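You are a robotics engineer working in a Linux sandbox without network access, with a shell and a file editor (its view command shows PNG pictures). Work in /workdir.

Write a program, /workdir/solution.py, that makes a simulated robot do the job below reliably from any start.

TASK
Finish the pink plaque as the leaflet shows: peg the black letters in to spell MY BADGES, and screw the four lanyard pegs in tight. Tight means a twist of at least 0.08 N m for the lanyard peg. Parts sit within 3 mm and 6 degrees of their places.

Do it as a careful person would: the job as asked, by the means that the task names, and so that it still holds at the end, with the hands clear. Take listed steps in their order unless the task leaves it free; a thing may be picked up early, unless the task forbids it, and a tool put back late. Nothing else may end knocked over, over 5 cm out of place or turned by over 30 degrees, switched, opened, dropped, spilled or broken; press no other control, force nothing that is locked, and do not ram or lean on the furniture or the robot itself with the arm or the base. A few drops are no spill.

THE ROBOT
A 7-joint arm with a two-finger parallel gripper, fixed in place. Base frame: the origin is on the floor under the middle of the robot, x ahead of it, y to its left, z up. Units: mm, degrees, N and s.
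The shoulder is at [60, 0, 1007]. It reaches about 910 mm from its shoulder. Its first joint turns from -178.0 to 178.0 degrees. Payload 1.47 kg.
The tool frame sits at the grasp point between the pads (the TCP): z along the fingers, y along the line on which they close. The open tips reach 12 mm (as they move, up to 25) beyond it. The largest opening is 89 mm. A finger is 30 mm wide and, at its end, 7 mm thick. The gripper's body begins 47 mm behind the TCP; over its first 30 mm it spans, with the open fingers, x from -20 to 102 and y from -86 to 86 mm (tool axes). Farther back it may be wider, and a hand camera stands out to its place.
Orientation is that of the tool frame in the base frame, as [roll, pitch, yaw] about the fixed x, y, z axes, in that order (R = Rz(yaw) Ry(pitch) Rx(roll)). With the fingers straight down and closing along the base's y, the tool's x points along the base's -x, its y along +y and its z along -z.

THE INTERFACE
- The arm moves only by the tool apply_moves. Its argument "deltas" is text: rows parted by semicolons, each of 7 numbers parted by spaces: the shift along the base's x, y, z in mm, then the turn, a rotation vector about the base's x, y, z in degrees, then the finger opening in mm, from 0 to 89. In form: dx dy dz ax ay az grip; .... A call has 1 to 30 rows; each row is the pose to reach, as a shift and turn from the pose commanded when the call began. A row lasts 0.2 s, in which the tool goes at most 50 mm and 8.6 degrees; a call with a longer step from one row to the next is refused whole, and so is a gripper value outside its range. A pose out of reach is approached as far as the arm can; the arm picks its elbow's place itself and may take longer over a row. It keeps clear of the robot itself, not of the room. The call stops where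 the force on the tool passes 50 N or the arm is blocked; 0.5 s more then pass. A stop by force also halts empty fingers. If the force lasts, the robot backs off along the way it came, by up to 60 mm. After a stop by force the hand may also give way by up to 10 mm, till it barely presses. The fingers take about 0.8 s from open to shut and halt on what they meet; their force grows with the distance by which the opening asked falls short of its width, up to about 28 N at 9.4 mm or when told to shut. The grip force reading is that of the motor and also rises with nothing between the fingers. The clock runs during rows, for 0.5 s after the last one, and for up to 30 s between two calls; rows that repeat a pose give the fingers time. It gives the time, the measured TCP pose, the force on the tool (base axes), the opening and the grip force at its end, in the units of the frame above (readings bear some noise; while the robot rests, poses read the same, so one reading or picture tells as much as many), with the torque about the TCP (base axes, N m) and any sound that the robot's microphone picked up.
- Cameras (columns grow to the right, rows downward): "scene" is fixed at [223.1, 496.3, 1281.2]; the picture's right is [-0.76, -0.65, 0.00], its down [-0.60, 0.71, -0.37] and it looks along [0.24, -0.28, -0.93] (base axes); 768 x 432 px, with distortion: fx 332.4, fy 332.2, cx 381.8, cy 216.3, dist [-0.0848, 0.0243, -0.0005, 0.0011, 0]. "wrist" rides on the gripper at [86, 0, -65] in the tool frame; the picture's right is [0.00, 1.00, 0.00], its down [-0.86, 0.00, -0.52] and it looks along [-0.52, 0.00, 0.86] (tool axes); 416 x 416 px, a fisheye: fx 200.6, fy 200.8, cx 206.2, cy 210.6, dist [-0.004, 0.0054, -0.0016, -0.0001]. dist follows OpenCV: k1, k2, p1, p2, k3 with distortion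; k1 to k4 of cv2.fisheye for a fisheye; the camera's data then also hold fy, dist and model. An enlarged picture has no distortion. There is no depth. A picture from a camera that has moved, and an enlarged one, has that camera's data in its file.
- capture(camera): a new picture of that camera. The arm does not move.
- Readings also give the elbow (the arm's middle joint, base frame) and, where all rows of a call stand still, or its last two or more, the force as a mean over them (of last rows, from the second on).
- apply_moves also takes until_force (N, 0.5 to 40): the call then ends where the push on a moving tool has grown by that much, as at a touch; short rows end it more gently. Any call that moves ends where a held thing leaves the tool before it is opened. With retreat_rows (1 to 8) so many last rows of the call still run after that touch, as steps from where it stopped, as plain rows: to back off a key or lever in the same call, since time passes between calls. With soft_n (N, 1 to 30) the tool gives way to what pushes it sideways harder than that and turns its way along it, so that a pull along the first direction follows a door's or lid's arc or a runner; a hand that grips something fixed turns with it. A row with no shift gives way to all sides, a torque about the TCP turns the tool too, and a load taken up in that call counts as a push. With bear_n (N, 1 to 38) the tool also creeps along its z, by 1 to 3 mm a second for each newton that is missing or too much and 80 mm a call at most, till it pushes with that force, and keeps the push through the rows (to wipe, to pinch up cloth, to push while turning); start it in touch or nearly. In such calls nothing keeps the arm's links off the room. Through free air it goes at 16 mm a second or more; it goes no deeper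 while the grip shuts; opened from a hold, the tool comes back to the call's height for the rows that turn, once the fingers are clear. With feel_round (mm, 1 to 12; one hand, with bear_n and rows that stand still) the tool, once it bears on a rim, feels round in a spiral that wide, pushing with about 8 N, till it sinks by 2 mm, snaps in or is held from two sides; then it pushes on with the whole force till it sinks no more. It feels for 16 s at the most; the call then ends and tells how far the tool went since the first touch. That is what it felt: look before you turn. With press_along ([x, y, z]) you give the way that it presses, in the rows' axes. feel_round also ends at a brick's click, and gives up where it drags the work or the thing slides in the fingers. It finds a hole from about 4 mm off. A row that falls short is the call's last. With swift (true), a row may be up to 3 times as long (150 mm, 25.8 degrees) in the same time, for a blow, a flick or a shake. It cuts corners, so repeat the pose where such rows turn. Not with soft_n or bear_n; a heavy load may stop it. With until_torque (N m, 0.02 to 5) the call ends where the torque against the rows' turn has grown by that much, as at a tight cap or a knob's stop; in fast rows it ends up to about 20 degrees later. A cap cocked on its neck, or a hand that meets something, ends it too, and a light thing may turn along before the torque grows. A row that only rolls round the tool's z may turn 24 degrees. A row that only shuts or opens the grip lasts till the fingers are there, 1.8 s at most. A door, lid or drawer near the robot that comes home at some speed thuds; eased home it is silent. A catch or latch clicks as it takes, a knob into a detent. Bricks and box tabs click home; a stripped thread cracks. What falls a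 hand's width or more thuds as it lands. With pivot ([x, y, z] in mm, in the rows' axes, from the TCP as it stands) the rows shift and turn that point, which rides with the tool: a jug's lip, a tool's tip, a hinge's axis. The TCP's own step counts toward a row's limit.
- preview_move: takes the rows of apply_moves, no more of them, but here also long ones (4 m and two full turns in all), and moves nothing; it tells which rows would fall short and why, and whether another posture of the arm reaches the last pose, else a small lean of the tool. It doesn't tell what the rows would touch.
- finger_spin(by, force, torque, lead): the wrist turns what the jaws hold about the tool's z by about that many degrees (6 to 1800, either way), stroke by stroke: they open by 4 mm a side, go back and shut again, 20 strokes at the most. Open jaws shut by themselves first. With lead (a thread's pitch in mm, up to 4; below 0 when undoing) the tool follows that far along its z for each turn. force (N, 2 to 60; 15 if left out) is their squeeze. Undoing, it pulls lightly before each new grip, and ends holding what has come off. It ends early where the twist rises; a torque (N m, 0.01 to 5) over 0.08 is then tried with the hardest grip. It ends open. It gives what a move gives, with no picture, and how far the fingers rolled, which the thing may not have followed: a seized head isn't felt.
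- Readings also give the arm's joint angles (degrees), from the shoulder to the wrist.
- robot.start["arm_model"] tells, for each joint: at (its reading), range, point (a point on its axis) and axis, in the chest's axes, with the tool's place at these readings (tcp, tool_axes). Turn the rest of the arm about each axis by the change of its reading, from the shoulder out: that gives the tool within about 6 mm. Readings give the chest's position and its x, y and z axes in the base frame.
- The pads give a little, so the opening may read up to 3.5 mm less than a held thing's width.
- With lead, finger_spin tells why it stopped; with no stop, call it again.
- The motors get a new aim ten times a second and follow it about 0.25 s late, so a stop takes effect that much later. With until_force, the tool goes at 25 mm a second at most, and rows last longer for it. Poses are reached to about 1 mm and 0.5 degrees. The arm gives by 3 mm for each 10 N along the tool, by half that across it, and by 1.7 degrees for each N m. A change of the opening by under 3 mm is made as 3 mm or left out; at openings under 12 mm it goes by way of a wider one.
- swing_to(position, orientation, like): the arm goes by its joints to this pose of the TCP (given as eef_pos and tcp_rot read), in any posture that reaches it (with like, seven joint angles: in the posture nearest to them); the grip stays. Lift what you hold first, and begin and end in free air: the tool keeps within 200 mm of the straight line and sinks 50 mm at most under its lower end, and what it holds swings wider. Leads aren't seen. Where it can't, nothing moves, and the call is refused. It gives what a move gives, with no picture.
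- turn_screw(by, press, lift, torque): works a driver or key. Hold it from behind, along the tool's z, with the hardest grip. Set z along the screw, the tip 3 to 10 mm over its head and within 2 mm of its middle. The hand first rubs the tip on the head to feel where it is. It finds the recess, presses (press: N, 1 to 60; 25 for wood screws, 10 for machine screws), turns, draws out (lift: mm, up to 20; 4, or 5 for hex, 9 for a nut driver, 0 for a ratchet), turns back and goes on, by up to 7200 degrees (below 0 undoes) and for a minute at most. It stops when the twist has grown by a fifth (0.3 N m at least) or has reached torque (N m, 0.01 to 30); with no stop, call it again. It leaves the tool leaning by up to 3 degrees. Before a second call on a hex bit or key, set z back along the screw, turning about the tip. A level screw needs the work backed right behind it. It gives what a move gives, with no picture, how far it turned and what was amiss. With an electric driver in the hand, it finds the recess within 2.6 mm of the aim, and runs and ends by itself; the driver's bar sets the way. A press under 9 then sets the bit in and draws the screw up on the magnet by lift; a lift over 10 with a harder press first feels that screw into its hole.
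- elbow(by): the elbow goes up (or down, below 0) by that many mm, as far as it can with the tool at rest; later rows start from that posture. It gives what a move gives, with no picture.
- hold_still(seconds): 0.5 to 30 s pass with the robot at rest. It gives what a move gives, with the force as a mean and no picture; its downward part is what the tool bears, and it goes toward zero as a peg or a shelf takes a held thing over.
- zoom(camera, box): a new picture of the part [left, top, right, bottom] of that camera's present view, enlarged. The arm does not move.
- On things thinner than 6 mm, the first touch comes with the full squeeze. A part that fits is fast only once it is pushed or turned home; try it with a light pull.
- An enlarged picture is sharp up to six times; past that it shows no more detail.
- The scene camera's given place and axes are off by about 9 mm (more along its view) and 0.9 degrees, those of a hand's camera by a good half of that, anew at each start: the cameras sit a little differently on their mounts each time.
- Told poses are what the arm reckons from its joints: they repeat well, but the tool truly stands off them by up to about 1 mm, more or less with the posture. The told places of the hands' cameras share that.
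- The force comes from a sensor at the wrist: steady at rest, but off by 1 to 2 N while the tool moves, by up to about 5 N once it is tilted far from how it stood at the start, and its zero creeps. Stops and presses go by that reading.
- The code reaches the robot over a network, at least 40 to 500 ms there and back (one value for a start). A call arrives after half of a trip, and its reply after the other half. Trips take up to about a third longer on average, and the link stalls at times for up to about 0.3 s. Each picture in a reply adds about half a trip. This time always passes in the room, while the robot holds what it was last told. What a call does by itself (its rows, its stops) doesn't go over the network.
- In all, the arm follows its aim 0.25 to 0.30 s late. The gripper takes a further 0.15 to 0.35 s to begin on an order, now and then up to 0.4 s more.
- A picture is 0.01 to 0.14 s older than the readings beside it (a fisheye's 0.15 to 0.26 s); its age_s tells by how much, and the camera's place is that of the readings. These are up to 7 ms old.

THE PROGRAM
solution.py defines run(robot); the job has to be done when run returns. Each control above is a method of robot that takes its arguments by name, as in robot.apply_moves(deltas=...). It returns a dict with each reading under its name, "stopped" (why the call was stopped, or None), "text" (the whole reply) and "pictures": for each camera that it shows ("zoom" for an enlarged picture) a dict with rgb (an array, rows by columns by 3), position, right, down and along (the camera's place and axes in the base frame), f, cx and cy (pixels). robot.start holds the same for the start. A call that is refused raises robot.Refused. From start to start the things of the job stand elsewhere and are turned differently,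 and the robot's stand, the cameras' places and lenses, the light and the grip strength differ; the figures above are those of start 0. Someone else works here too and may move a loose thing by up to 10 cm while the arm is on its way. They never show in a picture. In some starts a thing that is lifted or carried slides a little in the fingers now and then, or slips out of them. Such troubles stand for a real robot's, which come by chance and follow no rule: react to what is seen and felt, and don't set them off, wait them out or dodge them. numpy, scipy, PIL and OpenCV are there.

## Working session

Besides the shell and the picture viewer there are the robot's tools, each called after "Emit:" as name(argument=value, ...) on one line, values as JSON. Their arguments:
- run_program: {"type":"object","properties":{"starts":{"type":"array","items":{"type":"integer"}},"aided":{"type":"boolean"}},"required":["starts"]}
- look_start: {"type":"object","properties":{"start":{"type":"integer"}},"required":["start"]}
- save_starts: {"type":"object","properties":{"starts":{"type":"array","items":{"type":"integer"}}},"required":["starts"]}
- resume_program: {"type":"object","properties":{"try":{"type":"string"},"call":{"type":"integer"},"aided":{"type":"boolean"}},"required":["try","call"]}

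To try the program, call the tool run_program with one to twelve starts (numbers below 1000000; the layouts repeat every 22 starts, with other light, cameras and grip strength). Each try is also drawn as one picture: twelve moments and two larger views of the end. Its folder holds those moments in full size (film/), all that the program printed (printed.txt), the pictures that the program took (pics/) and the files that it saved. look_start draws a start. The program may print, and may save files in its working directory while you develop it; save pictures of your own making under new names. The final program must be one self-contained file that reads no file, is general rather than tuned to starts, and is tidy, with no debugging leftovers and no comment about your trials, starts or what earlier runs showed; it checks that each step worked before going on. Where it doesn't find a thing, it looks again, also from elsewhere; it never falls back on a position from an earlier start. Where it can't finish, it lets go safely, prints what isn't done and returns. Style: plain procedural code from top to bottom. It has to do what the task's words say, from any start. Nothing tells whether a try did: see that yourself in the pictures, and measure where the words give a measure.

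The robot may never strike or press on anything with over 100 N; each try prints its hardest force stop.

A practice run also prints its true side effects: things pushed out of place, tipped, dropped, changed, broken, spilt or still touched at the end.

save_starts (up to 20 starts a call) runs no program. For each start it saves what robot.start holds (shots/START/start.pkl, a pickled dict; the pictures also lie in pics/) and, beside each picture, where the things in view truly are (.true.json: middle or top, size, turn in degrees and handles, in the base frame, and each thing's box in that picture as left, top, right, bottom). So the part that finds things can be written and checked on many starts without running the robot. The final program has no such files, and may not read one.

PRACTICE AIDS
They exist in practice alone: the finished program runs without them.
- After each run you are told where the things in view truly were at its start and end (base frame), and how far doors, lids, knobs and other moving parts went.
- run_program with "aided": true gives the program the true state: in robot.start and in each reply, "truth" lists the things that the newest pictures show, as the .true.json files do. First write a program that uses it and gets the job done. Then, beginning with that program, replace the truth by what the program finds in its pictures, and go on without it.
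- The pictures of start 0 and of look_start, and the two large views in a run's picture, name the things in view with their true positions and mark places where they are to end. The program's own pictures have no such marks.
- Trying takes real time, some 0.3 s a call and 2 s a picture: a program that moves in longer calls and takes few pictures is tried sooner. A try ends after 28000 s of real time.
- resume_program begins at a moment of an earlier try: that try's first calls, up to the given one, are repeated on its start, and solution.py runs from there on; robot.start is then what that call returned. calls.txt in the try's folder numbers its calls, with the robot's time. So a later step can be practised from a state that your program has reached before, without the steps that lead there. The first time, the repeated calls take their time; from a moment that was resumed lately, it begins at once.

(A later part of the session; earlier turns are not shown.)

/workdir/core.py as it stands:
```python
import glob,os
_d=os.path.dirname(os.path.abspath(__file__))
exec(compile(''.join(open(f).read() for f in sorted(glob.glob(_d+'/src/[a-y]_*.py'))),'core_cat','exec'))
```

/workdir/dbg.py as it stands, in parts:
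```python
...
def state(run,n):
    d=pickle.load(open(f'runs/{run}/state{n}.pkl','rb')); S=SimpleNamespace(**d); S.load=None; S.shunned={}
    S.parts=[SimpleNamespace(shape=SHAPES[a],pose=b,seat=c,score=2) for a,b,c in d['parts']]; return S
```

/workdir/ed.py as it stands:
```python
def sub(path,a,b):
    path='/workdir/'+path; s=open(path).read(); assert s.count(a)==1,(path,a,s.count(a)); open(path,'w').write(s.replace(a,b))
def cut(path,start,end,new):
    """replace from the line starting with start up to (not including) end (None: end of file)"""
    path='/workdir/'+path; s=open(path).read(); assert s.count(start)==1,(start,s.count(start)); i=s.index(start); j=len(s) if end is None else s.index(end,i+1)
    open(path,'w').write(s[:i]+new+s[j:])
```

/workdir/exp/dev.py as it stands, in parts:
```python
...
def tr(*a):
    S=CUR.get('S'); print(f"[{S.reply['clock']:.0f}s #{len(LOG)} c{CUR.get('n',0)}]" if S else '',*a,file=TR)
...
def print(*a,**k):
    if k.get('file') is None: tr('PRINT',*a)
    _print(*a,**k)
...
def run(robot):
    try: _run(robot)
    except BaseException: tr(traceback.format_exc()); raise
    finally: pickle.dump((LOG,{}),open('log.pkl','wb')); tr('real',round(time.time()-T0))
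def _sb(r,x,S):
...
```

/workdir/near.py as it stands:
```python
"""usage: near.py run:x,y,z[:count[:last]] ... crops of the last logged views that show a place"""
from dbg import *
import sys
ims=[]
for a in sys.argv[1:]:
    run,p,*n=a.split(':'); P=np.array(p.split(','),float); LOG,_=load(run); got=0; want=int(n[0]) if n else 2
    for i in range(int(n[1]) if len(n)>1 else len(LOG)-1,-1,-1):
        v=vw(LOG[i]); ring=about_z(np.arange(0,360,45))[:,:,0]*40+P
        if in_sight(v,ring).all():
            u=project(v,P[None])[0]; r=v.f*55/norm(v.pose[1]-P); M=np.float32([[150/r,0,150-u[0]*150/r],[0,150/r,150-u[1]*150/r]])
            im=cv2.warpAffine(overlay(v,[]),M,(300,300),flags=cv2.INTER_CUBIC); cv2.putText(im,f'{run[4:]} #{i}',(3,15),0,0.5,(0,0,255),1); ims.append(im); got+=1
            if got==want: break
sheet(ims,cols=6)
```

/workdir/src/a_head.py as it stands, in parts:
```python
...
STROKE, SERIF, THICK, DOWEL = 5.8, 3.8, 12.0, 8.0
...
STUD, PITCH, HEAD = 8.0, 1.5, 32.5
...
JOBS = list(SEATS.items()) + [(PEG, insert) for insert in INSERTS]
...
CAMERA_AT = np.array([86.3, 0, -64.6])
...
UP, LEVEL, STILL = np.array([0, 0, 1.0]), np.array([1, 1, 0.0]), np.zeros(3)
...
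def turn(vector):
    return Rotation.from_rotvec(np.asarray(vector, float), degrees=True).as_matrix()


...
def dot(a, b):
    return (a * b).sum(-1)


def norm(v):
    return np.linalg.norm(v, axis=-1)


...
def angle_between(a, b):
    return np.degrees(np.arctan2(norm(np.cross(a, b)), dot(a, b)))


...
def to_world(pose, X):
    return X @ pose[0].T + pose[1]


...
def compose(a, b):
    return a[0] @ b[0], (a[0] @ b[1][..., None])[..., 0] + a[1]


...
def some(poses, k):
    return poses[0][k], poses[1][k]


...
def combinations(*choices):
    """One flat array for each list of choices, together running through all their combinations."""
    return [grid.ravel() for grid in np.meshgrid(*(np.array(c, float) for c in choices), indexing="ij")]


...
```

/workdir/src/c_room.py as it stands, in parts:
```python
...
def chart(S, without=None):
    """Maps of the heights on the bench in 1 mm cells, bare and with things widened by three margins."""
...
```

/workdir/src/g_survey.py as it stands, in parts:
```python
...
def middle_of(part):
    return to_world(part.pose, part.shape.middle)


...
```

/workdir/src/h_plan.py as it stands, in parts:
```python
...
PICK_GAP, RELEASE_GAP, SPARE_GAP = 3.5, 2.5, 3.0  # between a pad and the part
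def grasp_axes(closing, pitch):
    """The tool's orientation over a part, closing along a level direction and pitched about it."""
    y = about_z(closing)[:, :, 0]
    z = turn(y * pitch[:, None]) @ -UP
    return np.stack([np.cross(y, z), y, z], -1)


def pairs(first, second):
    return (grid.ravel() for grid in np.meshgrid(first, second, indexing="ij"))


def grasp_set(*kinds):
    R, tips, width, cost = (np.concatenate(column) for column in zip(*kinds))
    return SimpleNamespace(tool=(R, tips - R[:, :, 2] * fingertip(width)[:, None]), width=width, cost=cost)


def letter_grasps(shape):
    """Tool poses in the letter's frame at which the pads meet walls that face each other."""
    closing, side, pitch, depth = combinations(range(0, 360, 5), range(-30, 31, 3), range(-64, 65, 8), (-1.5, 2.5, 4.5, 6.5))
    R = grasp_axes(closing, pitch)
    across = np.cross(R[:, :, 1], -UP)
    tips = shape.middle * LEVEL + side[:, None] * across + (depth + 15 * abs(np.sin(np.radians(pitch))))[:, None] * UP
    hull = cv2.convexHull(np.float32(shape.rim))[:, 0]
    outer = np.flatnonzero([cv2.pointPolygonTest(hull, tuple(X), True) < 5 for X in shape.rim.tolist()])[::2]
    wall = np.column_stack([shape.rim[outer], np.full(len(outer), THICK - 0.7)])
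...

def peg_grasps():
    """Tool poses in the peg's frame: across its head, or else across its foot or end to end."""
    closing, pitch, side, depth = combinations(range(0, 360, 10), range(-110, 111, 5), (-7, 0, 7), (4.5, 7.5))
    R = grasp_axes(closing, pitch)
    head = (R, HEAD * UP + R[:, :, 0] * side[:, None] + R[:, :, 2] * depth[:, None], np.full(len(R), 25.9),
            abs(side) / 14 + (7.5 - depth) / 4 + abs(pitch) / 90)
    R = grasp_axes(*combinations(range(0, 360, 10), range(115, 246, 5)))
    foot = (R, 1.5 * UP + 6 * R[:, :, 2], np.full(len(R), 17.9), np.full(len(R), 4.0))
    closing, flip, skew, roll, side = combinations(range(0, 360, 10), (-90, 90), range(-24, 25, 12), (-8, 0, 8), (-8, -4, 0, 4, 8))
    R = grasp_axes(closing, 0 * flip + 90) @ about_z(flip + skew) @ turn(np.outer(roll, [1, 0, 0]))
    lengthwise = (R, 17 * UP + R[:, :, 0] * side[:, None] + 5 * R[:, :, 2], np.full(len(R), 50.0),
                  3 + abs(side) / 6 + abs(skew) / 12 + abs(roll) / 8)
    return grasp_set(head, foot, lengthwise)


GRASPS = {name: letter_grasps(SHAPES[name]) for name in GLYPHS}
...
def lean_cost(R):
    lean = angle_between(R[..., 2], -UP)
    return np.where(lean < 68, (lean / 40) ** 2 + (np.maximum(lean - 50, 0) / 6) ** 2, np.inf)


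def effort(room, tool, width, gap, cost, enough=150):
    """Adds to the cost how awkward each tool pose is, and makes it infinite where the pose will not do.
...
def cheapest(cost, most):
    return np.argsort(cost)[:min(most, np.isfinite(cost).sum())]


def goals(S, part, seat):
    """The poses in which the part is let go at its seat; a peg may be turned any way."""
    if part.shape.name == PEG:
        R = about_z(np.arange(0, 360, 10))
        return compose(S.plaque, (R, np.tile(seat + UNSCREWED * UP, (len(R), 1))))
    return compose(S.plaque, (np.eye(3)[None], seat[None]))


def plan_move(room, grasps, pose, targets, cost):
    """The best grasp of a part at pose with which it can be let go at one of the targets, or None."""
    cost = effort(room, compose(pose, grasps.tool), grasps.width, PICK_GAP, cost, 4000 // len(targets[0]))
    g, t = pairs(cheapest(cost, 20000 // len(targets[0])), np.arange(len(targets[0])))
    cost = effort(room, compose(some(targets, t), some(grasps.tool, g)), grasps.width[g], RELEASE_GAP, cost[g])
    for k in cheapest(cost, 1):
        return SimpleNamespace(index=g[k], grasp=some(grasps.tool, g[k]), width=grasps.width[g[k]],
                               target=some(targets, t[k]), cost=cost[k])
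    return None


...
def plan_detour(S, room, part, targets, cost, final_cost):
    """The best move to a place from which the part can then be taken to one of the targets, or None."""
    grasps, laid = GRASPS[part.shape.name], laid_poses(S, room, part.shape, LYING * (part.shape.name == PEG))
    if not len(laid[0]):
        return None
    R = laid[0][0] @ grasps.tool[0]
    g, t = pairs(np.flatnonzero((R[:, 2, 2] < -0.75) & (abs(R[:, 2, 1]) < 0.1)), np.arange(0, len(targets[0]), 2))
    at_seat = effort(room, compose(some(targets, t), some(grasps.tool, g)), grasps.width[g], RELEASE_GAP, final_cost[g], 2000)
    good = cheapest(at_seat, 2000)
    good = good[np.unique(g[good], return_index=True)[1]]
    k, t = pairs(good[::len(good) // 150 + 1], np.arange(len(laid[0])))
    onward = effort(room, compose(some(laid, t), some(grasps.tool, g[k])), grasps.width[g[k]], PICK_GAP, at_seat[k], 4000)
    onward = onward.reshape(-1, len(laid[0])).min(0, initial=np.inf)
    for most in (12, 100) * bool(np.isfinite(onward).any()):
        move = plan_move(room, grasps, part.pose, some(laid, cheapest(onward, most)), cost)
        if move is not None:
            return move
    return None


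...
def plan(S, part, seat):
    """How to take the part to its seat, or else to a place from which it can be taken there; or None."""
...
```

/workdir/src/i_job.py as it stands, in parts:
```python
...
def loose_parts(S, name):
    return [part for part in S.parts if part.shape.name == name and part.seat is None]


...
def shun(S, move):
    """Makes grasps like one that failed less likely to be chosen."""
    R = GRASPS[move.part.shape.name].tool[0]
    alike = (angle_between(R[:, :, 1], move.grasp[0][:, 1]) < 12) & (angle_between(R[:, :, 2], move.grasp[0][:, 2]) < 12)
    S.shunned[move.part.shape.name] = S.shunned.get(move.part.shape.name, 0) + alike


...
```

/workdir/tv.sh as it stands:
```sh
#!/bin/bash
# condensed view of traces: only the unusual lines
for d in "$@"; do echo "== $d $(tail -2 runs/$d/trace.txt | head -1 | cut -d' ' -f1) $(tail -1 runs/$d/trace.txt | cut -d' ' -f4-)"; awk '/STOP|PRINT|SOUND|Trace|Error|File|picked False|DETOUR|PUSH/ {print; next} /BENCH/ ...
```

```bash
cd /workdir && tail -qn1 runs/019_*/trace.txt | tr '\n' ';'; ./tv.sh 019_start45 019_start63 | cut -c1-150
```

```text
[2277s #194 c812] real 3125;[2684s #258 c1058] real 3820;[2657s #217 c989] real 4434;[2781s #384 c1401] real 3683;[1992s #195 c825] real 3004;[3439s #370 c1500] real 4591;[3283s #309 c1288] real 4564;[1675s #164 c693] real 2513;[2177s #283 c1028] real 3086;[3164s #313 c1323] real 4307;== 019_start45 [2684s real 3820
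[418s #58 c200] PRINT INJECT drop D [594.0, 253.0, 801.0] tilt 0.0
[422s #58 c202] PRINT Setback in seat_part: it slipped out of the fingers.
[443s #62 c213] SURVEY 4 A*B*DEGM*SY*lll  [590.6, 351.7, 759.5]
[479s #63 c217] MOVE D DETOUR at [593.0, 201.0, 754.0] tilt 155.0 cost 10.6 w 54.9 theta -115.0 pitch 124.0 roll 0.0 q [14.0, 29.0, 0.0, 116.0, 61.0, 
[542s #69 c246] SURVEY 4 A*B*DEGM*SY*lll  [590.7, 351.8, 759.2]
[842s #108 c382] MOVE lanyard peg DETOUR at [628.0, -46.0, 752.0] tilt 82.0 cost 0.9 w 25.9 theta 90.0 pitch -80.0 roll 0.0 q [-5.0, 32.0, 0.0, 109.0,
[946s #117 c432] PRINT INJECT drop lanyard peg [471.0, 385.0, 818.0] tilt 17.0
[950s #117 c434] PRINT Setback in seat_part: it slipped out of the fingers.
[1174s #130 c497] MOVE lanyard peg DETOUR at [818.0, 75.0, 751.0] tilt 83.0 cost 1.6 w 25.9 theta 90.0 pitch -65.0 roll 0.0 q [5.0, 59.0, 0.0, 65.0, 2
[1236s #136 c525] SURVEY 4 A*B*D*E*G*M*S*Y*llll*  [589.5, 352.0, 759.1]
[1245s #137 c529] MOVE lanyard peg DETOUR at [558.0, 157.0, 768.0] tilt 82.0 cost 0.9 w 25.9 theta -90.0 pitch 80.0 roll 0.0 q [16.0, 26.0, 0.0, 114.0
[1298s #143 c554] SURVEY 4 A*B*D*E*G*M*S*Y*llll*  [589.4, 351.6, 759.1]
[1310s #144 c558] MOVE lanyard peg DETOUR at [560.0, 158.0, 768.0] tilt 82.0 cost 0.9 w 25.9 theta 90.0 pitch -80.0 roll 0.0 q [16.0, 26.0, 0.0, 113.0
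[1365s #150 c583] SURVEY 4 A*B*D*E*G*M*S*Y*llll*  [589.3, 351.6, 759.2]
[1373s #151 c587] MOVE lanyard peg DETOUR at [559.0, 158.0, 768.0] tilt 82.0 cost 0.9 w 25.9 theta 90.0 pitch -75.0 roll 0.0 q [15.0, 28.0, 0.0, 111.0
[1421s #157 c611] SURVEY 4 A*B*D*E*G*M*S*Y*llll*  [589.4, 351.7, 758.9]
[1433s #158 c615] MOVE lanyard peg DETOUR at [558.0, 158.0, 768.0] tilt 83.0 cost 0.9 w 25.9 theta -90.0 pitch 80.0 roll 0.0 q [16.0, 26.0, 0.0, 114.0
[1487s #164 c640] SURVEY 4 A*B*D*E*G*M*S*Y*llll*  [589.5, 351.5, 759.1]
[1496s #165 c644] MOVE lanyard peg DETOUR at [560.0, 158.0, 768.0] tilt 82.0 cost 0.9 w 25.9 theta -90.0 pitch 80.0 roll 0.0 q [16.0, 26.0, 0.0, 114.0
[1549s #171 c669] SURVEY 4 A*B*D*E*G*M*S*Y*llll*  [589.1, 351.7, 759.3]
[1558s #172 c673] MOVE lanyard peg DETOUR at [559.0, 159.0, 768.0] tilt 82.0 cost 0.9 w 25.9 theta -90.0 pitch 80.0 roll 0.0 q [16.0, 26.0, 0.0, 114.0
[1610s #178 c699] SURVEY 4 A*B*D*E*G*M*S*Y*llll*  [589.3, 352.0, 759.4]
[1620s #179 c704] MOVE lanyard peg DETOUR at [559.0, 157.0, 767.0] tilt 82.0 cost 0.9 w 25.9 theta -90.0 pitch 80.0 roll 0.0 q [16.0, 26.0, 0.0, 114.0
[1672s #185 c729] SURVEY 4 A*B*D*E*G*M*S*Y*llll*  [589.3, 351.7, 759.3]
[1672s #185 c729] PRINT Setback in seat_part: the lanyard peg does not get to its seat.
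[1694s #189 c738] SURVEY 4 A*B*D*E*G*M*S*Y*lll*  [589.1, 351.5, 759.3]
[1708s #190 c743] MOVE lanyard peg DETOUR at [559.0, 158.0, 768.0] tilt 83.0 cost 0.9 w 25.9 theta 90.0 pitch -80.0 roll 0.0 q [16.0, 26.0, 0.0, 113.0
[1764s #196 c768] SURVEY 4 A*B*D*E*G*M*S*Y*lll*  [589.0, 351.6, 759.3]
[1772s #197 c772] MOVE lanyard peg DETOUR at [559.0, 158.0, 768.0] tilt 82.0 cost 0.9 w 25.9 theta 90.0 pitch -80.0 roll 0.0 q [16.0, 26.0, 0.0, 114.0
[1821s #203 c797] SURVEY 4 A*B*D*E*G*M*S*Y*lll*  [589.2, 351.7, 759.0]
[2020s #212 c846] MOVE lanyard peg DETOUR at [678.0, 59.0, 751.0] tilt 83.0 cost 4.0 w 50.0 theta -180.0 pitch 0.0 roll -82.0 q [6.0, 44.0, 0.0, 88.0,
[2079s #218 c874] SURVEY 4 A*B*D*E*G*M*S*Y*lll*l*  [588.6, 351.4, 759.1]
[2280s #227 c921] MOVE lanyard peg DETOUR at [781.0, 1.0, 750.0] tilt 92.0 cost 6.3 w 50.0 theta -100.0 pitch 90.0 roll -78.0 q [1.0, 60.0, 0.0, 60.0,
[2310s #229 c933] PRINT INJECT drop lanyard peg [710.0, 53.0, 799.0] tilt 85.0
[2315s #229 c935] PRINT Setback in seat_part: it slipped out of the fingers.
[2333s #233 c945] SURVEY 4 A*B*D*E*G*M*S*Y*ll*l*l*  [587.8, 351.0, 759.2]
[2351s #234 c948] MOVE lanyard peg None PUSH
[2355s #235 c950] PUSH [683.8, 111.4, 751.8] ([654.7, 135.8, 771.8], [23.0, -19.3, 0.0], [13.0, 41.0, 0.0, 92.0, -0.0, 47.0, -127.0])
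[2393s #239 c968] SURVEY 4 A*B*D*E*G*M*S*Y*ll*l*l*  [587.7, 351.2, 759.2]
[2409s #240 c971] MOVE lanyard peg DETOUR at [688.0, 95.0, 752.0] tilt 82.0 cost 2.5 w 25.9 theta -80.0 pitch 90.0 roll 0.0 q [6.0, 41.0, 0.0, 93.0, 1
[2461s #246 c996] SURVEY 4 A*B*D*E*G*M*S*Y*ll*l*l*  [587.8, 350.6, 759.2]
== 019_start63 [3164s real 4307
[234s #33 c110] PRINT INJECT drop Y [307.0, 342.0, 804.0] tilt 12.0
[238s #33 c112] PRINT Setback in seat_part: it slipped out of the fingers.
[260s #37 c123] SURVEY 4 ABDEGM*SYllll  [396.9, 448.7, 759.1]
[301s #40 c140] PRINT INJECT drop Y [328.0, 559.0, 801.0] tilt 0.0
[306s #40 c142] PRINT Setback in seat_part: it slipped out of the fingers.
[326s #44 c152] SURVEY 4 ABDEGM*SY*llll  [396.6, 449.2, 759.1]
[418s #57 c194] PRINT INJECT drop A [413.0, 470.0, 800.0] tilt 0.0
[422s #57 c196] PRINT Setback in seat_part: it slipped out of the fingers.
[441s #61 c207] SURVEY 4 AB*DEGM*SY*llll  [396.8, 449.1, 759.0]
[527s #72 c248] PRINT INJECT drop D [450.0, 432.0, 800.0] tilt 0.0
[532s #72 c250] PRINT Setback in seat_part: it slipped out of the fingers.
[552s #76 c260] SURVEY 4 A*B*D*EGM*SY*llll  [396.9, 448.8, 759.1]
[712s #98 c346] MOVE S DETOUR at [87.0, 457.0, 754.0] tilt 2.0 cost 0.7 w 35.1 theta -170.0 pitch 0.0 roll 0.0 q [88.0, 16.0, 0.0, 132.0, -3.0, 33.0, 
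[770s #104 c374] SURVEY 4 A*B*D*E*G*M*SY*llll  [397.1, 449.2, 759.0]
[817s #107 c396] PRINT INJECT drop S [549.0, 330.0, 800.0] tilt 0.0
[822s #107 c398] PRINT Setback in seat_part: it slipped out of the fingers.
[904s #120 c438] PRINT Setback in seat_part: it slipped out of the fingers.
[1340s #141 c552] MOVE lanyard peg DETOUR at [547.0, 15.0, 751.0] tilt 79.0 cost 1.0 w 25.9 theta 90.0 pitch -85.0 roll 0.0 q [2.0, 24.0, 0.0, 120.0, 
[1405s #147 c584] SURVEY 4 A*B*D*E*G*M*S*Y*lll*l*  [394.5, 449.1, 759.1]
[1418s #148 c589] MOVE lanyard peg DETOUR at [91.0, 554.0, 768.0] tilt 82.0 cost 0.9 w 25.9 theta -90.0 pitch 80.0 roll 0.0 q [85.0, 30.0, 0.0, 108.0,
[1473s #154 c615] SURVEY 4 A*B*D*E*G*M*S*Y*lll*l*  [394.7, 449.1, 759.1]
[1507s #159 c632] SURVEY 4 A*B*D*E*G*M*S*Y*lll*l*  [394.7, 449.3, 759.1]
[1507s #159 c632] MOVE lanyard peg DETOUR at [92.0, 554.0, 767.0] tilt 81.0 cost 0.9 w 25.9 theta 90.0 pitch -75.0 roll 0.0 q [84.0, 33.0, 0.0, 102.0,
[1563s #165 c657] SURVEY 4 A*B*D*E*G*M*S*Y*lll*l*  [394.7, 449.2, 759.1]
[1576s #166 c662] MOVE lanyard peg DETOUR at [92.0, 554.0, 768.0] tilt 82.0 cost 0.9 w 25.9 theta -90.0 pitch 80.0 roll 0.0 q [85.0, 32.0, 0.0, 105.0,
[1629s #172 c688] SURVEY 4 A*B*D*E*G*M*S*Y*lll*l*  [394.9, 449.2, 758.8]
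[1643s #173 c693] MOVE lanyard peg DETOUR at [92.0, 555.0, 767.0] tilt 83.0 cost 0.9 w 25.9 theta -90.0 pitch 80.0 roll 0.0 q [85.0, 32.0, 0.0, 105.0,
[1698s #179 c719] SURVEY 4 A*B*D*E*G*M*S*Y*lll*l*  [395.0, 449.2, 758.8]
[1731s #184 c737] SURVEY 4 A*B*D*E*G*M*S*Y*lll*l*  [394.8, 449.1, 758.8]
[1731s #184 c737] MOVE lanyard peg DETOUR at [92.0, 554.0, 768.0] tilt 83.0 cost 0.9 w 25.9 theta -90.0 pitch 80.0 roll 0.0 q [85.0, 31.0, 0.0, 105.0,
[1787s #190 c763] SURVEY 4 A*B*D*E*G*M*S*Y*lll*l*  [394.7, 449.0, 758.8]
[1801s #191 c768] MOVE lanyard peg DETOUR at [92.0, 554.0, 768.0] tilt 83.0 cost 0.9 w 25.9 theta -90.0 pitch 80.0 roll 0.0 q [85.0, 32.0, 0.0, 104.0,
[1855s #197 c794] SURVEY 4 A*B*D*E*G*M*S*Y*lll*l*  [394.8, 449.3, 758.9]
[1868s #198 c800] MOVE lanyard peg DETOUR at [92.0, 554.0, 767.0] tilt 82.0 cost 0.9 w 25.9 theta 90.0 pitch -80.0 roll 0.0 q [85.0, 31.0, 0.0, 105.0,
[1920s #204 c825] SURVEY 4 A*B*D*E*G*M*S*Y*lll*l*  [394.8, 449.1, 758.8]
[1920s #204 c825] PRINT Setback in seat_part: the lanyard peg does not get to its seat.
[1939s #208 c834] SURVEY 4 A*B*D*E*G*M*S*Y*lll*l*  [394.7, 449.2, 758.8]
[1953s #209 c840] MOVE lanyard peg DETOUR at [92.0, 554.0, 767.0] tilt 83.0 cost 0.9 w 25.9 theta -90.0 pitch 80.0 roll 0.0 q [85.0, 32.0, 0.0, 104.0,
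[2008s #215 c867] SURVEY 4 A*B*D*E*G*M*S*Y*lll*l*  [395.2, 449.2, 758.8]
[2020s #216 c872] MOVE lanyard peg DETOUR at [92.0, 555.0, 768.0] tilt 82.0 cost 0.9 w 25.9 theta -90.0 pitch 80.0 roll 0.0 q [85.0, 32.0, 0.0, 105.0,
[2078s #222 c900] SURVEY 4 A*B*D*E*G*M*S*Y*lll*l*  [394.9, 449.3, 758.8]
[2111s #227 c918] SURVEY 4 A*B*D*E*G*M*S*Y*lll*l*  [394.8, 449.2, 758.8]
[2111s #227 c918] MOVE lanyard peg DETOUR at [92.0, 554.0, 768.0] tilt 82.0 cost 0.9 w 25.9 theta -90.0 pitch 80.0 roll 0.0 q [85.0, 31.0, 0.0, 105.0,
[2164s #233 c943] SURVEY 4 A*B*D*E*G*M*S*Y*lll*l*  [394.8, 449.2, 758.8]
[2177s #234 c948] MOVE lanyard peg DETOUR at [93.0, 554.0, 768.0] tilt 82.0 cost 0.9 w 25.9 theta -90.0 pitch 80.0 roll 0.0 q [85.0, 31.0, 0.0, 105.0,
[2231s #240 c974] SURVEY 4 A*B*D*E*G*M*S*Y*lll*l*  [394.9, 449.0, 758.8]
[2244s #241 c979] MOVE lanyard peg DETOUR at [92.0, 554.0, 767.0] tilt 83.0 cost 0.9 w 25.9 theta -90.0 pitch 80.0 roll 0.0 q [85.0, 32.0, 0.0, 105.0,
[2299s #247 c1005] SURVEY 4 A*B*D*E*G*M*S*Y*lll*l*  [394.7, 449.2, 758.8]
[2310s #248 c1010] MOVE lanyard peg DETOUR at [92.0, 554.0, 768.0] tilt 82.0 cost 0.9 w 25.9 theta -90.0 pitch 80.0 roll 0.0 q [85.0, 31.0, 0.0, 105.0
[2366s #254 c1037] SURVEY 4 A*B*D*E*G*M*S*Y*lll*l*  [394.8, 449.2, 758.9]
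[2380s #255 c1042] MOVE lanyard peg DETOUR at [92.0, 554.0, 768.0] tilt 82.0 cost 0.9 w 25.9 theta -90.0 pitch 80.0 roll 0.0 q [85.0, 31.0, 0.0, 105.0
[2434s #261 c1068] SURVEY 4 A*B*D*E*G*M*S*Y*lll*l*  [394.8, 449.4, 758.9]
[2447s #262 c1073] MOVE lanyard peg DETOUR at [92.0, 554.0, 768.0] tilt 83.0 cost 0.9 w 25.9 theta -90.0 pitch 80.0 roll 0.0 q [85.0, 32.0, 0.0, 105.0
[2501s #268 c1100] SURVEY 4 A*B*D*E*G*M*S*Y*lll*l*  [395.1, 449.3, 758.9]
[2501s #268 c1100] PRINT Setback in seat_part: the lanyard peg does not get to its seat.
[2521s #272 c1110] SURVEY 4 A*B*D*E*G*M*S*Y*lll*l*  [395.1, 449.3, 758.9]
[2735s #281 c1162] MOVE lanyard peg DETOUR at [350.0, 380.0, 758.0] tilt 123.0 cost 8.7 w 17.9 theta 100.0 pitch -130.0 roll 0.0 q [56.0, 25.0, 0.0, 1
[2795s #287 c1190] SURVEY 4 A*B*D*E*G*M*S*Y*ll*l*l*  [393.4, 449.2, 758.9]
[2810s #288 c1196] MOVE lanyard peg DETOUR at [135.0, 512.0, 773.0] tilt 180.0 cost 6.7 w 17.9 theta 90.0 pitch -130.0 roll 0.0 q [63.0, 39.0, 0.0, 96
[2869s #294 c1225] SURVEY 4 A*B*D*E*G*M*S*Y*ll*l*l*  [393.7, 449.2, 758.9]
[2879s #295 c1230] MOVE lanyard peg DETOUR at [178.0, 475.0, 768.0] tilt 82.0 cost 1.3 w 25.9 theta 90.0 pitch -95.0 roll 0.0 q [76.0, 26.0, 0.0, 111.
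[2932s #301 c1257] SURVEY 4 A*B*D*E*G*M*S*Y*ll*l*l*  [393.7, 449.2, 758.9]
```

```bash
cd /workdir && export OMP_NUM_THREADS=1 OPENBLAS_NUM_THREADS=1; cat > t12.py <<'E'
from dbg import *
import core,sys,re
def st(run,view):
    n=0
    for l in open(f'runs/{run}/trace.txt'):
        if 'SURVEY' in l:
            n+=1
            if int(re.search(r'#(\d+)',l)[1])>=view: break
    return state(run,n)
if __name__=='__main__':
  for run,view,job in (('019_start45',143,9),('019_start63',154,10)):
    S=st(run,view); name,seat=JOBS[job]; part=[p for p in loose_parts(S,name) if middle_of(p)[2]>762][0]
    m=plan(S,part,seat); print(run,m.final,np.round(middle_of(part)),np.round(part.pose[0][:,2],2),np.round(to_world(m.target,part.shape.middle)),np.round(m.target[0][:,2],2), 'low',to_world(part.pose,part.shape.cloud)[:,2].min())
    g=GRASPS[name]; room=chart(S,part); T=goals(S,part,seat)
    for pose in (part.pose,m.target):
        c=effort(room,compose(pose,g.tool),g.width,PICK_GAP,g.cost,99999); k=cheapest(c,99999); lean=angle_between(g.tool[0][k][:,:,2],-UP)
        print(len(k),'seat lean min',np.sort(lean)[:8].round(), 'rank of <60',np.flatnonzero(lean<62)[:10])
        gg,t=pairs(k,np.arange(36)); c2=effort(room,compose(some(T,t),some(g.tool,gg)),g.width[gg],RELEASE_GAP,c[gg],99999)
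        ok=np.unique(gg[np.isfinite(c2)]); sight=angle_between(HEAD*UP-compose(g.tool,(np.eye(3),CAMERA_AT))[1],-UP)
        print('  feasible',len(ok),[(int(np.flatnonzero(k==i)[0]),round(angle_between(g.tool[0][i][:,2],-UP)),round(sight[i])) for i in ok][:12])
E
python3 t12.py
```

```text
019_start45 True [560. 158. 768.] [ 0.7  -0.7   0.13] [521. 362. 789.] [0. 0. 1.] low 755.674782572508
351 seat lean min [20. 20. 25. 25. 30. 30. 35. 35.] rank of <60 [30 31 34 35 58 59 60 61 66 67]
  feasible 30 [(170, 45, 93), (74, 45, 94), (181, 40, 88), (79, 40, 89), (190, 35, 83), (139, 35, 84), (196, 30, 78), (172, 30, 79), (232, 25, 73), (208, 25, 74), (350, 20, 68), (345, 20, 69)]
3140 seat lean min [0. 0. 0. 0. 0. 0. 0. 0.] rank of <60 [0 1 2 3 4 5 6 7 8 9]
  feasible 3140 [(2571, 15, 58), (2096, 15, 59), (2372, 15, 60), (1741, 15, 61), (2696, 15, 63), (2336, 15, 64), (2697, 10, 53), (2290, 10, 54), (2419, 10, 55), (1749, 10, 56), (2650, 10, 58), (2185, 10, 59)]
019_start63 True [ 92. 554. 768.] [0.85 0.51 0.14] [403. 380. 789.] [0. 0. 1.] low 755.6041833327755
372 seat lean min [30. 30. 35. 35. 40. 40. 45. 45.] rank of <60 [36 37 42 43 61 62 67 68 76 77]
  feasible 29 [(174, 45, 93), (82, 45, 94), (185, 40, 88), (87, 40, 89), (204, 35, 83), (180, 35, 84), (247, 30, 78), (217, 30, 79), (210, 50, 7), (154, 55, 12), (137, 60, 17), (127, 65, 22)]
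3380 seat lean min [0. 0. 0. 0. 0. 0. 0. 0.] rank of <60 [0 1 2 3 4 5 6 7 8 9]
  feasible 3380 [(2637, 10, 53), (1977, 10, 54), (2194, 10, 55), (1185, 10, 56), (2572, 10, 58), (1908, 10, 59), (2860, 5, 48), (2394, 5, 49), (2574, 5, 50), (1823, 5, 51), (2825, 5, 53), (2318, 5, 54)]
```

```bash
cd /workdir && export OMP_NUM_THREADS=1 OPENBLAS_NUM_THREADS=1; cat > p.py <<'E'
from ed import *
cut('src/h_plan.py','def letter_grasps(','def peg_grasps(','''def wall_grasps(shape, outer, direction):
    """Grasps from the front and from the back that close in one direction on outer walls which face each other."""
    closing, side, pitch, depth = combinations([direction], range(-30, 31, 3), range(-64, 65, 8), (-1.5, 2.5, 4.5, 6.5))
    R = grasp_axes(closing, pitch)
    across = np.cross(R[:, :, 1], -UP)
    tips = shape.middle * LEVEL + side[:, None] * across + (depth + 15 * abs(np.sin(np.radians(pitch))))[:, None] * UP
    wall = np.column_stack([shape.rim[outer], np.full(len(outer), THICK - 0.7)])
    x, y, z = (R[:, :, k] @ wall.T - dot(R[:, :, k], tips)[:, None] for k in range(3))
    reached = (abs(x) < 17.5 + 9 * abs(np.sin(np.radians(pitch)))[:, None]) & (z < 1)
    firm = (abs(x) < 12.5) & (z < -4) & (abs(R[:, :2, 1] @ shape.normals[outer].T) > 0.92)
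    low, high = np.where(reached, y, 99).min(1), np.where(reached, y, -99).max(1)
    along = across @ (wall - shape.middle).T
    (a0, a1), (b0, b1) = ((np.where(touch, along, 99).min(1), np.where(touch, along, -99).max(1))
                          for touch in (firm & (y < low[:, None] + 0.4), firm & (y > high[:, None] - 0.4)))
    width, skew = high - low, np.maximum(a0 - b1, b0 - a1)
    good = (skew < 0.15 * width) & (a0 <= a1) & (b0 <= b1) & (width > 20)
    off_middle = np.maximum.reduce([np.maximum(a0, b0), -np.minimum(a1, b1), 0 * a0])
    cost = np.maximum(skew, -6) / 4 + off_middle / 12 + (pitch / 25) ** 2 + abs(depth - 2.5) / 4 + abs(side) / 40
    tips += R[:, :, 1] * ((low + high) / 2)[:, None]
    # For a letter at the edge of the arm's reach, the hand may also lean a little across the pads.
    k, roll = pairs(np.flatnonzero(good), (0, -10, 10))
    k, roll = (v[(roll == 0) | (depth[k] == 4.5)] for v in (k, roll))
    lean = abs(np.sin(np.radians(roll)))
    front = (R[k] @ turn(np.outer(roll, [1, 0, 0])), tips[k] - (lean * width[k] / 2)[:, None] * UP,
             width[k] + lean * THICK, cost[k] + abs(roll) / 2)
    return front, (np.diag([1, 1, -1]) @ front[0] * [-1, 1, 1], THICK * UP + front[1] * [1, 1, -1], *front[2:])


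def letter_grasps(shape):
    """Tool poses in the letter's frame."""
    hull = cv2.convexHull(np.float32(shape.rim))[:, 0]
    outer = np.flatnonzero([cv2.pointPolygonTest(hull, tuple(X), True) < 5 for X in shape.rim.tolist()])[::2]
    return grasp_set(*(kind for direction in range(0, 360, 5) for kind in wall_grasps(shape, outer, direction)))


''')
cut('src/h_plan.py','def plan_move(','    for k in cheapest(cost, 1)','''def plan_move(room, grasps, pose, targets, cost):
    """The best grasp of a part at pose with which it can be let go at one of the targets (all tilted alike), or None."""
    most, lean = min(20000 // len(targets[0]), 4000), lean_cost(targets[0][0] @ grasps.tool[0])
    cost = effort(room, compose(pose, grasps.tool), grasps.width, PICK_GAP, cost + lean, most)
    g, t = pairs(cheapest(cost, most), np.arange(len(targets[0])))
    cost = effort(room, compose(some(targets, t), some(grasps.tool, g)), grasps.width[g], RELEASE_GAP, cost[g] - lean[g])
''')
sub('src/h_plan.py','''                R = laid[0][0] @ grasps.tool[0]
                level = abs(R[:, 2, 1]) < 0.3
                moves.append(plan_move(room, grasps, part.pose, laid, np.where(level, cost + lean_cost(R), np.inf)))
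''','''                level = abs(grasps.tool[0][:, :, 1] @ laid[0][0, 2]) < 0.3
                moves.append(plan_move(room, grasps, part.pose, laid, np.where(level, cost, np.inf)))
''')
sub('src/h_plan.py','''    if not len(laid[0]):
        return None
    R = laid''','''    laid = some(laid, norm(compose(laid, (np.eye(3), part.shape.middle))[1] - middle_of(part)) > 20)
    if not len(laid[0]):
        return None
    R = laid''')
sub('exp/dev.py',"tr('real',round(time.time()-T0))","tr('real',round(time.time()-T0),'MB',__import__('resource').getrusage(0).ru_maxrss//1000)")
E
python3 p.py; python3 - <<'E'
import time,resource
t=time.time()
from core import *
print(time.time()-t, resource.getrusage(resource.RUSAGE_SELF).ru_maxrss/1e3,'MB',{n[0]:len(g.cost) for n,g in GRASPS.items()})
from t12 import *
for run,view,job in (('019_start45',143,9),('019_start63',154,10)):
    S=st(run,view); name,seat=JOBS[job]; part=[p for p in loose_parts(S,name) if middle_of(p)[2]>762][0]
    for i in range(4):
        t=time.time(); m=plan(S,part,seat); print(run,m.final,round(m.cost,1),round(angle_between(m.grasp[0][:,2],-UP)),round(time.time()-t,1)); shun(S,m)
print(resource.getrusage(resource.RUSAGE_SELF).ru_maxrss/1e3)
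E
./tv.sh 019_start62 019_start54 | grep -v "SURVEY\|slipped" | cut -c1-140 | awk '!/no grasp/ || n++<2' | head -90
```

```text
4.6090099811553955 126.22 MB {'M': 30520, 'Y': 25500, 'B': 29508, 'A': 16668, 'D': 33292, 'G': 54296, 'E': 29296, 'S': 40376, 'l': 16092}
019_start45 True 3.1 35 0.2
019_start45 True 4.1 35 0.2
019_start45 True 5.1 35 0.2
019_start45 True 6.1 35 0.2
019_start63 True 3.1 40 0.2
019_start63 True 4.1 40 0.2
019_start63 True 5.1 40 0.2
019_start63 True 6.1 40 0.2
179.596
== 019_start62 [2177s real 3086
[207s #33 c116] PRINT INJECT drop Y [335.0, 499.0, 800.0] tilt 0.0
[245s #42 c137] PRINT Setback in seat_part: it is not where it was.
[434s #73 c247] PRINT INJECT drop G [224.0, 373.0, 806.0] tilt 28.0
[538s #88 c303] PRINT INJECT drop E [522.0, 299.0, 800.0] tilt 0.0
[593s #97 c337] PRINT INJECT drop S [552.0, 267.0, 799.0] tilt 0.0
[656s #110 c372] PRINT Setback in seat_part: it is not where it was.
[757s #121 c430] PRINT Setback in seat_part: it did not stay in its insert.
[985s #139 c507] PRINT Setback in seat_part: it is not where it was.
[1058s #146 c531] PRINT Setback in seat_part: it is not where it was.
[1291s #159 c600] MOVE lanyard peg DETOUR at [695.0, 106.0, 754.0] tilt 83.0 cost 0.9 w 25.9 theta 90.0 pitch -75.0 roll 0.0 q [12.0, 54.0, 
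[1306s #161 c606] PRINT Setback in seat_part: it is not where it was.
[1389s #168 c638] PRINT INJECT drop lanyard peg [464.0, 277.0, 817.0] tilt 24.0
[1422s #173 c655] MOVE lanyard peg DETOUR at [727.0, 202.0, 751.0] tilt 82.0 cost 1.2 w 25.9 theta -90.0 pitch 90.0 roll 0.0 q [16.0, 55.0, 
[1679s #188 c740] MOVE lanyard peg None PUSH
[1682s #189 c742] PUSH [423.4, 237.6, 751.6] None
[1682s #189 c742] PRINT Setback in seat_part: no grasp was found.
[1701s #194 c754] MOVE lanyard peg None PUSH
[1704s #195 c756] PUSH [423.3, 237.4, 750.7] None
[1704s #195 c756] PRINT Setback in seat_part: no grasp was found.
[1724s #200 c768] MOVE lanyard peg None PUSH
[1727s #201 c770] PUSH [423.2, 237.3, 750.5] None
[1794s #215 c816] BENCH A*B*D*E*G*M*S*Y*ll*l*l* 
[1825s #216 c823] MOVE lanyard peg None PUSH
[1828s #217 c825] PUSH [423.2, 237.3, 751.0] None
[1849s #222 c837] MOVE lanyard peg None PUSH
[1852s #223 c839] PUSH [423.1, 237.4, 751.4] None
[1869s #228 c851] MOVE lanyard peg None PUSH
[1872s #229 c853] PUSH [423.2, 237.4, 751.5] None
[1935s #243 c898] BENCH A*B*D*E*G*M*S*Y*ll*l*l* 
[1989s #248 c918] MOVE lanyard peg None PUSH
[1992s #249 c920] PUSH [423.2, 237.6, 751.5] None
[2011s #254 c933] MOVE lanyard peg None PUSH
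[2014s #255 c935] PUSH [423.3, 237.5, 751.4] None
[2036s #260 c947] MOVE lanyard peg None PUSH
[2040s #261 c949] PUSH [423.3, 237.5, 751.4] None
[2102s #275 c994] BENCH A*B*D*E*G*M*S*Y*ll*l*l* 
[2177s #283 c1028] PRINT Not done: lanyard peg
== 019_start54 [3439s real 4591
[174s #25 c86] PRINT INJECT drop M [454.0, 499.0, 800.0] tilt 0.0
[232s #34 c117] PRINT INJECT drop Y [469.0, 357.0, 806.0] tilt 9.0
[618s #89 c321] PRINT INJECT drop S [606.0, 316.0, 804.0] tilt 17.0
[651s #94 c338] MOVE S DETOUR at [598.0, 301.0, 778.0] tilt 32.0 cost 2.7 w 48.1 theta -45.0 pitch -24.0 roll 0.0 q [30.0, 33.0, 0.0, 104.0,
[1046s #123 c471] PRINT INJECT drop lanyard peg [517.0, 251.0, 819.0] tilt 25.0
[1266s #136 c536] MOVE lanyard peg DETOUR at [715.0, 36.0, 752.0] tilt 83.0 cost 1.0 w 25.9 theta -90.0 pitch 85.0 roll 0.0 q [3.0, 50.0, 0.
[1360s #145 c581] PRINT INJECT drop lanyard peg [552.0, 134.0, 815.0] tilt 66.0
[1388s #150 c597] MOVE lanyard peg DETOUR at [743.0, 78.0, 753.0] tilt 83.0 cost 1.0 w 25.9 theta -90.0 pitch 85.0 roll 0.0 q [6.0, 58.0, 0.
[1457s #157 c630] MOVE lanyard peg DETOUR at [548.0, 97.0, 768.0] tilt 82.0 cost 0.9 w 25.9 theta 90.0 pitch -80.0 roll 0.0 q [13.0, 22.0, 0
[1516s #164 c658] MOVE lanyard peg DETOUR at [548.0, 97.0, 768.0] tilt 83.0 cost 0.9 w 25.9 theta -90.0 pitch 80.0 roll 0.0 q [13.0, 22.0, 0
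[1578s #171 c688] MOVE lanyard peg DETOUR at [547.0, 96.0, 768.0] tilt 82.0 cost 0.9 w 25.9 theta -90.0 pitch 80.0 roll 0.0 q [13.0, 22.0, 0
[1635s #178 c717] MOVE lanyard peg DETOUR at [546.0, 98.0, 768.0] tilt 82.0 cost 0.9 w 25.9 theta 90.0 pitch -80.0 roll 0.0 q [13.0, 22.0, 0
[1695s #185 c746] MOVE lanyard peg DETOUR at [548.0, 96.0, 768.0] tilt 82.0 cost 0.9 w 25.9 theta -90.0 pitch 80.0 roll 0.0 q [13.0, 22.0, 0
[1761s #192 c775] MOVE lanyard peg DETOUR at [547.0, 96.0, 768.0] tilt 82.0 cost 0.9 w 25.9 theta -90.0 pitch 80.0 roll 0.0 q [13.0, 22.0, 0
[1818s #199 c804] MOVE lanyard peg DETOUR at [547.0, 96.0, 768.0] tilt 82.0 cost 0.9 w 25.9 theta -90.0 pitch 80.0 roll 0.0 q [13.0, 22.0, 0
[1865s #205 c829] PRINT Setback in seat_part: the lanyard peg does not get to its seat.
[1896s #210 c841] MOVE lanyard peg DETOUR at [547.0, 97.0, 768.0] tilt 82.0 cost 0.9 w 25.9 theta 90.0 pitch -80.0 roll 0.0 q [13.0, 22.0, 0
[1957s #217 c869] MOVE lanyard peg DETOUR at [547.0, 97.0, 768.0] tilt 82.0 cost 0.9 w 25.9 theta 90.0 pitch -80.0 roll 0.0 q [13.0, 22.0, 0
[2014s #224 c897] MOVE lanyard peg DETOUR at [546.0, 97.0, 768.0] tilt 81.0 cost 0.9 w 25.9 theta 90.0 pitch -75.0 roll 0.0 q [14.0, 23.0, 0
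[2073s #231 c925] MOVE lanyard peg DETOUR at [547.0, 97.0, 768.0] tilt 82.0 cost 0.9 w 25.9 theta 90.0 pitch -80.0 roll 0.0 q [13.0, 22.0, 0
[2125s #238 c953] MOVE lanyard peg DETOUR at [548.0, 97.0, 768.0] tilt 82.0 cost 0.9 w 25.9 theta 90.0 pitch -80.0 roll 0.0 q [13.0, 22.0, 0
[2362s #253 c1030] MOVE lanyard peg DETOUR at [573.0, 202.0, 757.0] tilt 179.0 cost 7.7 w 17.9 theta -90.0 pitch 150.0 roll 0.0 q [17.0, 55.
[2453s #262 c1076] PRINT INJECT plaque [-61.2, -14.9, 0.0]
[2461s #264 c1080] PRINT Setback in seat_part: it sits badly in the fingers.
[2525s #270 c1106] PRINT Setback in seat_part: it is not where it was.
[2553s #275 c1120] MOVE lanyard peg DETOUR at [548.0, 103.0, 768.0] tilt 82.0 cost 0.9 w 25.9 theta 90.0 pitch -80.0 roll 0.0 q [10.0, 21.0,
[2615s #282 c1148] MOVE lanyard peg DETOUR at [547.0, 97.0, 768.0] tilt 83.0 cost 0.9 w 25.9 theta 90.0 pitch -80.0 roll 0.0 q [13.0, 22.0, 
[2670s #289 c1176] MOVE lanyard peg DETOUR at [547.0, 97.0, 768.0] tilt 82.0 cost 0.9 w 25.9 theta 90.0 pitch -80.0 roll 0.0 q [13.0, 22.0, 
[2723s #296 c1204] MOVE lanyard peg DETOUR at [547.0, 97.0, 768.0] tilt 83.0 cost 0.9 w 25.9 theta 90.0 pitch -80.0 roll 0.0 q [13.0, 22.0, 
[2784s #303 c1232] MOVE lanyard peg DETOUR at [547.0, 97.0, 768.0] tilt 82.0 cost 0.9 w 25.9 theta 90.0 pitch -80.0 roll 0.0 q [13.0, 22.0, 
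[2834s #310 c1260] MOVE lanyard peg DETOUR at [547.0, 97.0, 768.0] tilt 83.0 cost 0.9 w 25.9 theta 90.0 pitch -80.0 roll 0.0 q [13.0, 22.0, 
[2886s #317 c1288] MOVE lanyard peg DETOUR at [547.0, 97.0, 768.0] tilt 82.0 cost 0.9 w 25.9 theta 90.0 pitch -80.0 roll 0.0 q [13.0, 22.0, 
[2942s #324 c1316] MOVE lanyard peg DETOUR at [547.0, 96.0, 768.0] tilt 82.0 cost 0.9 w 25.9 theta 90.0 pitch -80.0 roll 0.0 q [13.0, 22.0, 
[2986s #330 c1340] PRINT Setback in seat_part: the lanyard peg does not get to its seat.
[3063s #344 c1384] BENCH A*B*D*E*G*M*S*Y*ll*l*l* 
[3104s #345 c1391] MOVE lanyard peg DETOUR at [547.0, 97.0, 768.0] tilt 82.0 cost 1.1 w 25.9 theta 90.0 pitch -65.0 roll 0.0 q [18.0, 28.0, 
[3164s #352 c1417] MOVE lanyard peg DETOUR at [546.0, 97.0, 768.0] tilt 82.0 cost 1.1 w 25.9 theta -90.0 pitch 65.0 roll 0.0 q [18.0, 28.0, 
```

```bash
cd /workdir && export OMP_NUM_THREADS=1 OPENBLAS_NUM_THREADS=1; for r in 62 44 46 48 56; do echo == $r; grep -B4 "not where it was\|not stay" runs/019_start$r/trace.txt | grep -v "plaque \[" | cut -c1-120 | grep -v "^--"; done; python3 near.py 019_start62:423,237,751:3:200
```

```text
== 62
[234s #40 c132] MOVE B final at [171.0, 602.0, 748.0] tilt 20.0 cost -1.2 w 51.6 theta 90.0 pitch 8.0 roll 0.0 q [76.0, 
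[241s #41 c136]    fit B 0.65 d [4.2, 2.6, 4.4] ang 20.2
[245s #42 c137]    fit B 0.41 d [-0.8, -0.6, -1.4] ang 4.0
[245s #42 c137] PRINT Setback in seat_part: it is not where it was.
[638s #108 c365] MOVE lanyard peg final at [493.0, -41.0, 751.0] tilt 82.0 cost 3.1 w 25.9 theta 90.0 pitch -40.0 roll 0
[650s #109 c371]    fit l 0.89 d [1.0, -0.3, 0.3] ang 0.5
[656s #110 c372]    fit l 0.56 d [-0.1, 0.0, 0.1] ang 0.2
[656s #110 c372] PRINT Setback in seat_part: it is not where it was.
[735s #119 c415]   touch [-6.5, -6.2, -0.0] -> 9.36 F [-0.5, -0.4, 1.4]
[737s #120 c417]    fit l 0.95 d [-0.0, -0.0, 0.0] ang 0.2
[744s #120 c423]   touch [0.0, 0.0, 0.0] -> 8.03 F [0.0, -0.2, 1.4]
[757s #121 c430]    fit l 0.37 d [-7.0, 7.0, -9.0] ang 27.7
[757s #121 c430] PRINT Setback in seat_part: it did not stay in its insert.
[969s #137 c497]   OK peg
[975s #138 c501] MOVE lanyard peg final at [712.0, 199.0, 757.0] tilt 64.0 cost 2.0 w 25.9 theta 70.0 pitch -40.0 roll 0
[985s #139 c507]    fit l 0.17 d [6.7, -0.6, 5.9] ang 13.2
[985s #139 c507] PRINT Setback in seat_part: it is not where it was.
[1050s #145 c530]    fit l 0.78 d [-2.2, -2.6, -3.0] ang 9.1
[1050s #145 c530]    fit l 0.79 d [-0.3, -0.1, -0.5] ang 0.3
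[1050s #145 c530]    fit l 0.78 d [-0.3, -0.1, -0.4] ang 0.1
[1058s #146 c531]    fit l 0.75 d [1.1, 0.2, 1.8] ang 0.4
[1058s #146 c531] PRINT Setback in seat_part: it is not where it was.
[1291s #159 c600] MOVE lanyard peg DETOUR at [695.0, 106.0, 754.0] tilt 83.0 cost 0.9 w 25.9 theta 90.0 pitch -75.0 roll
[1300s #160 c605]    fit l 0.94 d [1.4, 1.0, -3.7] ang 0.6
[1300s #160 c605]    fit l 0.94 d [0.0, 0.0, -0.0] ang 0.2
[1306s #161 c606]    fit l 0.51 d [-0.7, -0.6, 2.8] ang 2.6
[1306s #161 c606] PRINT Setback in seat_part: it is not where it was.
== 44
[1912s #169 c703] MOVE lanyard peg DETOUR at [753.0, 25.0, 753.0] tilt 82.0 cost 7.1 w 50.0 theta 99.0 pitch -73.0 roll 
[1924s #170 c708]    fit l 0.85 d [-0.4, -0.9, -1.7] ang 1.1
[1924s #170 c708]    fit l 0.85 d [-0.0, 0.0, -0.0] ang 0.2
[1931s #171 c709]    fit l 0.74 d [0.3, -0.4, 1.2] ang 1.4
[1931s #171 c709] PRINT Setback in seat_part: it is not where it was.
== 46
[945s #123 c506] MOVE G final at [137.0, 495.0, 753.0] tilt 2.0 cost -0.6 w 52.7 theta 60.0 pitch 0.0 roll 0.0 q [81.0, 
[953s #124 c510]    fit G 0.94 d [0.1, 0.5, 0.7] ang 1.8
[957s #125 c511]    fit G 0.5 d [0.0, 0.0, 0.0] ang 0.0
[957s #125 c511] PRINT Setback in seat_part: it is not where it was.
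== 48
[476s #78 c264] MOVE G final at [114.0, 454.0, 753.0] tilt 1.0 cost -1.3 w 51.6 theta 90.0 pitch -8.0 roll 0.0 q [84.0, 
[486s #79 c270]    fit G 0.9 d [-0.3, 0.5, 0.7] ang 1.0
[490s #80 c271]    fit G 0.46 d [-0.0, 0.0, 0.0] ang 0.0
[490s #80 c271] PRINT Setback in seat_part: it is not where it was.
[1242s #150 c577] MOVE lanyard peg DETOUR at [697.0, -87.0, 751.0] tilt 82.0 cost 5.0 w 50.0 theta 56.0 pitch -57.0 roll
[1251s #151 c582]    fit l 0.83 d [-0.2, 0.1, -0.0] ang 1.8
[1251s #151 c582]    fit l 0.84 d [-0.0, 0.0, -0.0] ang 0.4
[1258s #152 c583]    fit l 0.83 d [0.3, -0.0, 0.7] ang 1.7
[1258s #152 c583] PRINT Setback in seat_part: it is not where it was.
== 56
[803s #90 c344] SURVEY 4 ABDEGM*SY*llll ['strip', 'block'] True [535.0, 359.0, 759.5]
[812s #91 c348] MOVE B DETOUR at [279.0, 431.0, 758.0] tilt 155.0 cost 10.5 w 56.3 theta -125.0 pitch -116.0 roll 0.0 q 
[825s #92 c353]    fit B 0.0 d [0.0, 0.0, 0.0] ang 0.0
[825s #92 c353] PRINT Setback in seat_part: it is not where it was.
[2315s #245 c985]    fit l 0.98 d [0.5, -0.8, -1.3] ang 0.2
[2315s #245 c985]    fit l 0.98 d [-0.0, -0.0, -0.0] ang 0.1
[2315s #245 c985]    fit l 0.9 d [0.1, 0.1, 0.2] ang 0.1
[2324s #246 c986]    fit l 0.96 d [0.1, -0.1, 0.4] ang 0.2
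[2324s #246 c986] PRINT Setback in seat_part: it is not where it was.
```

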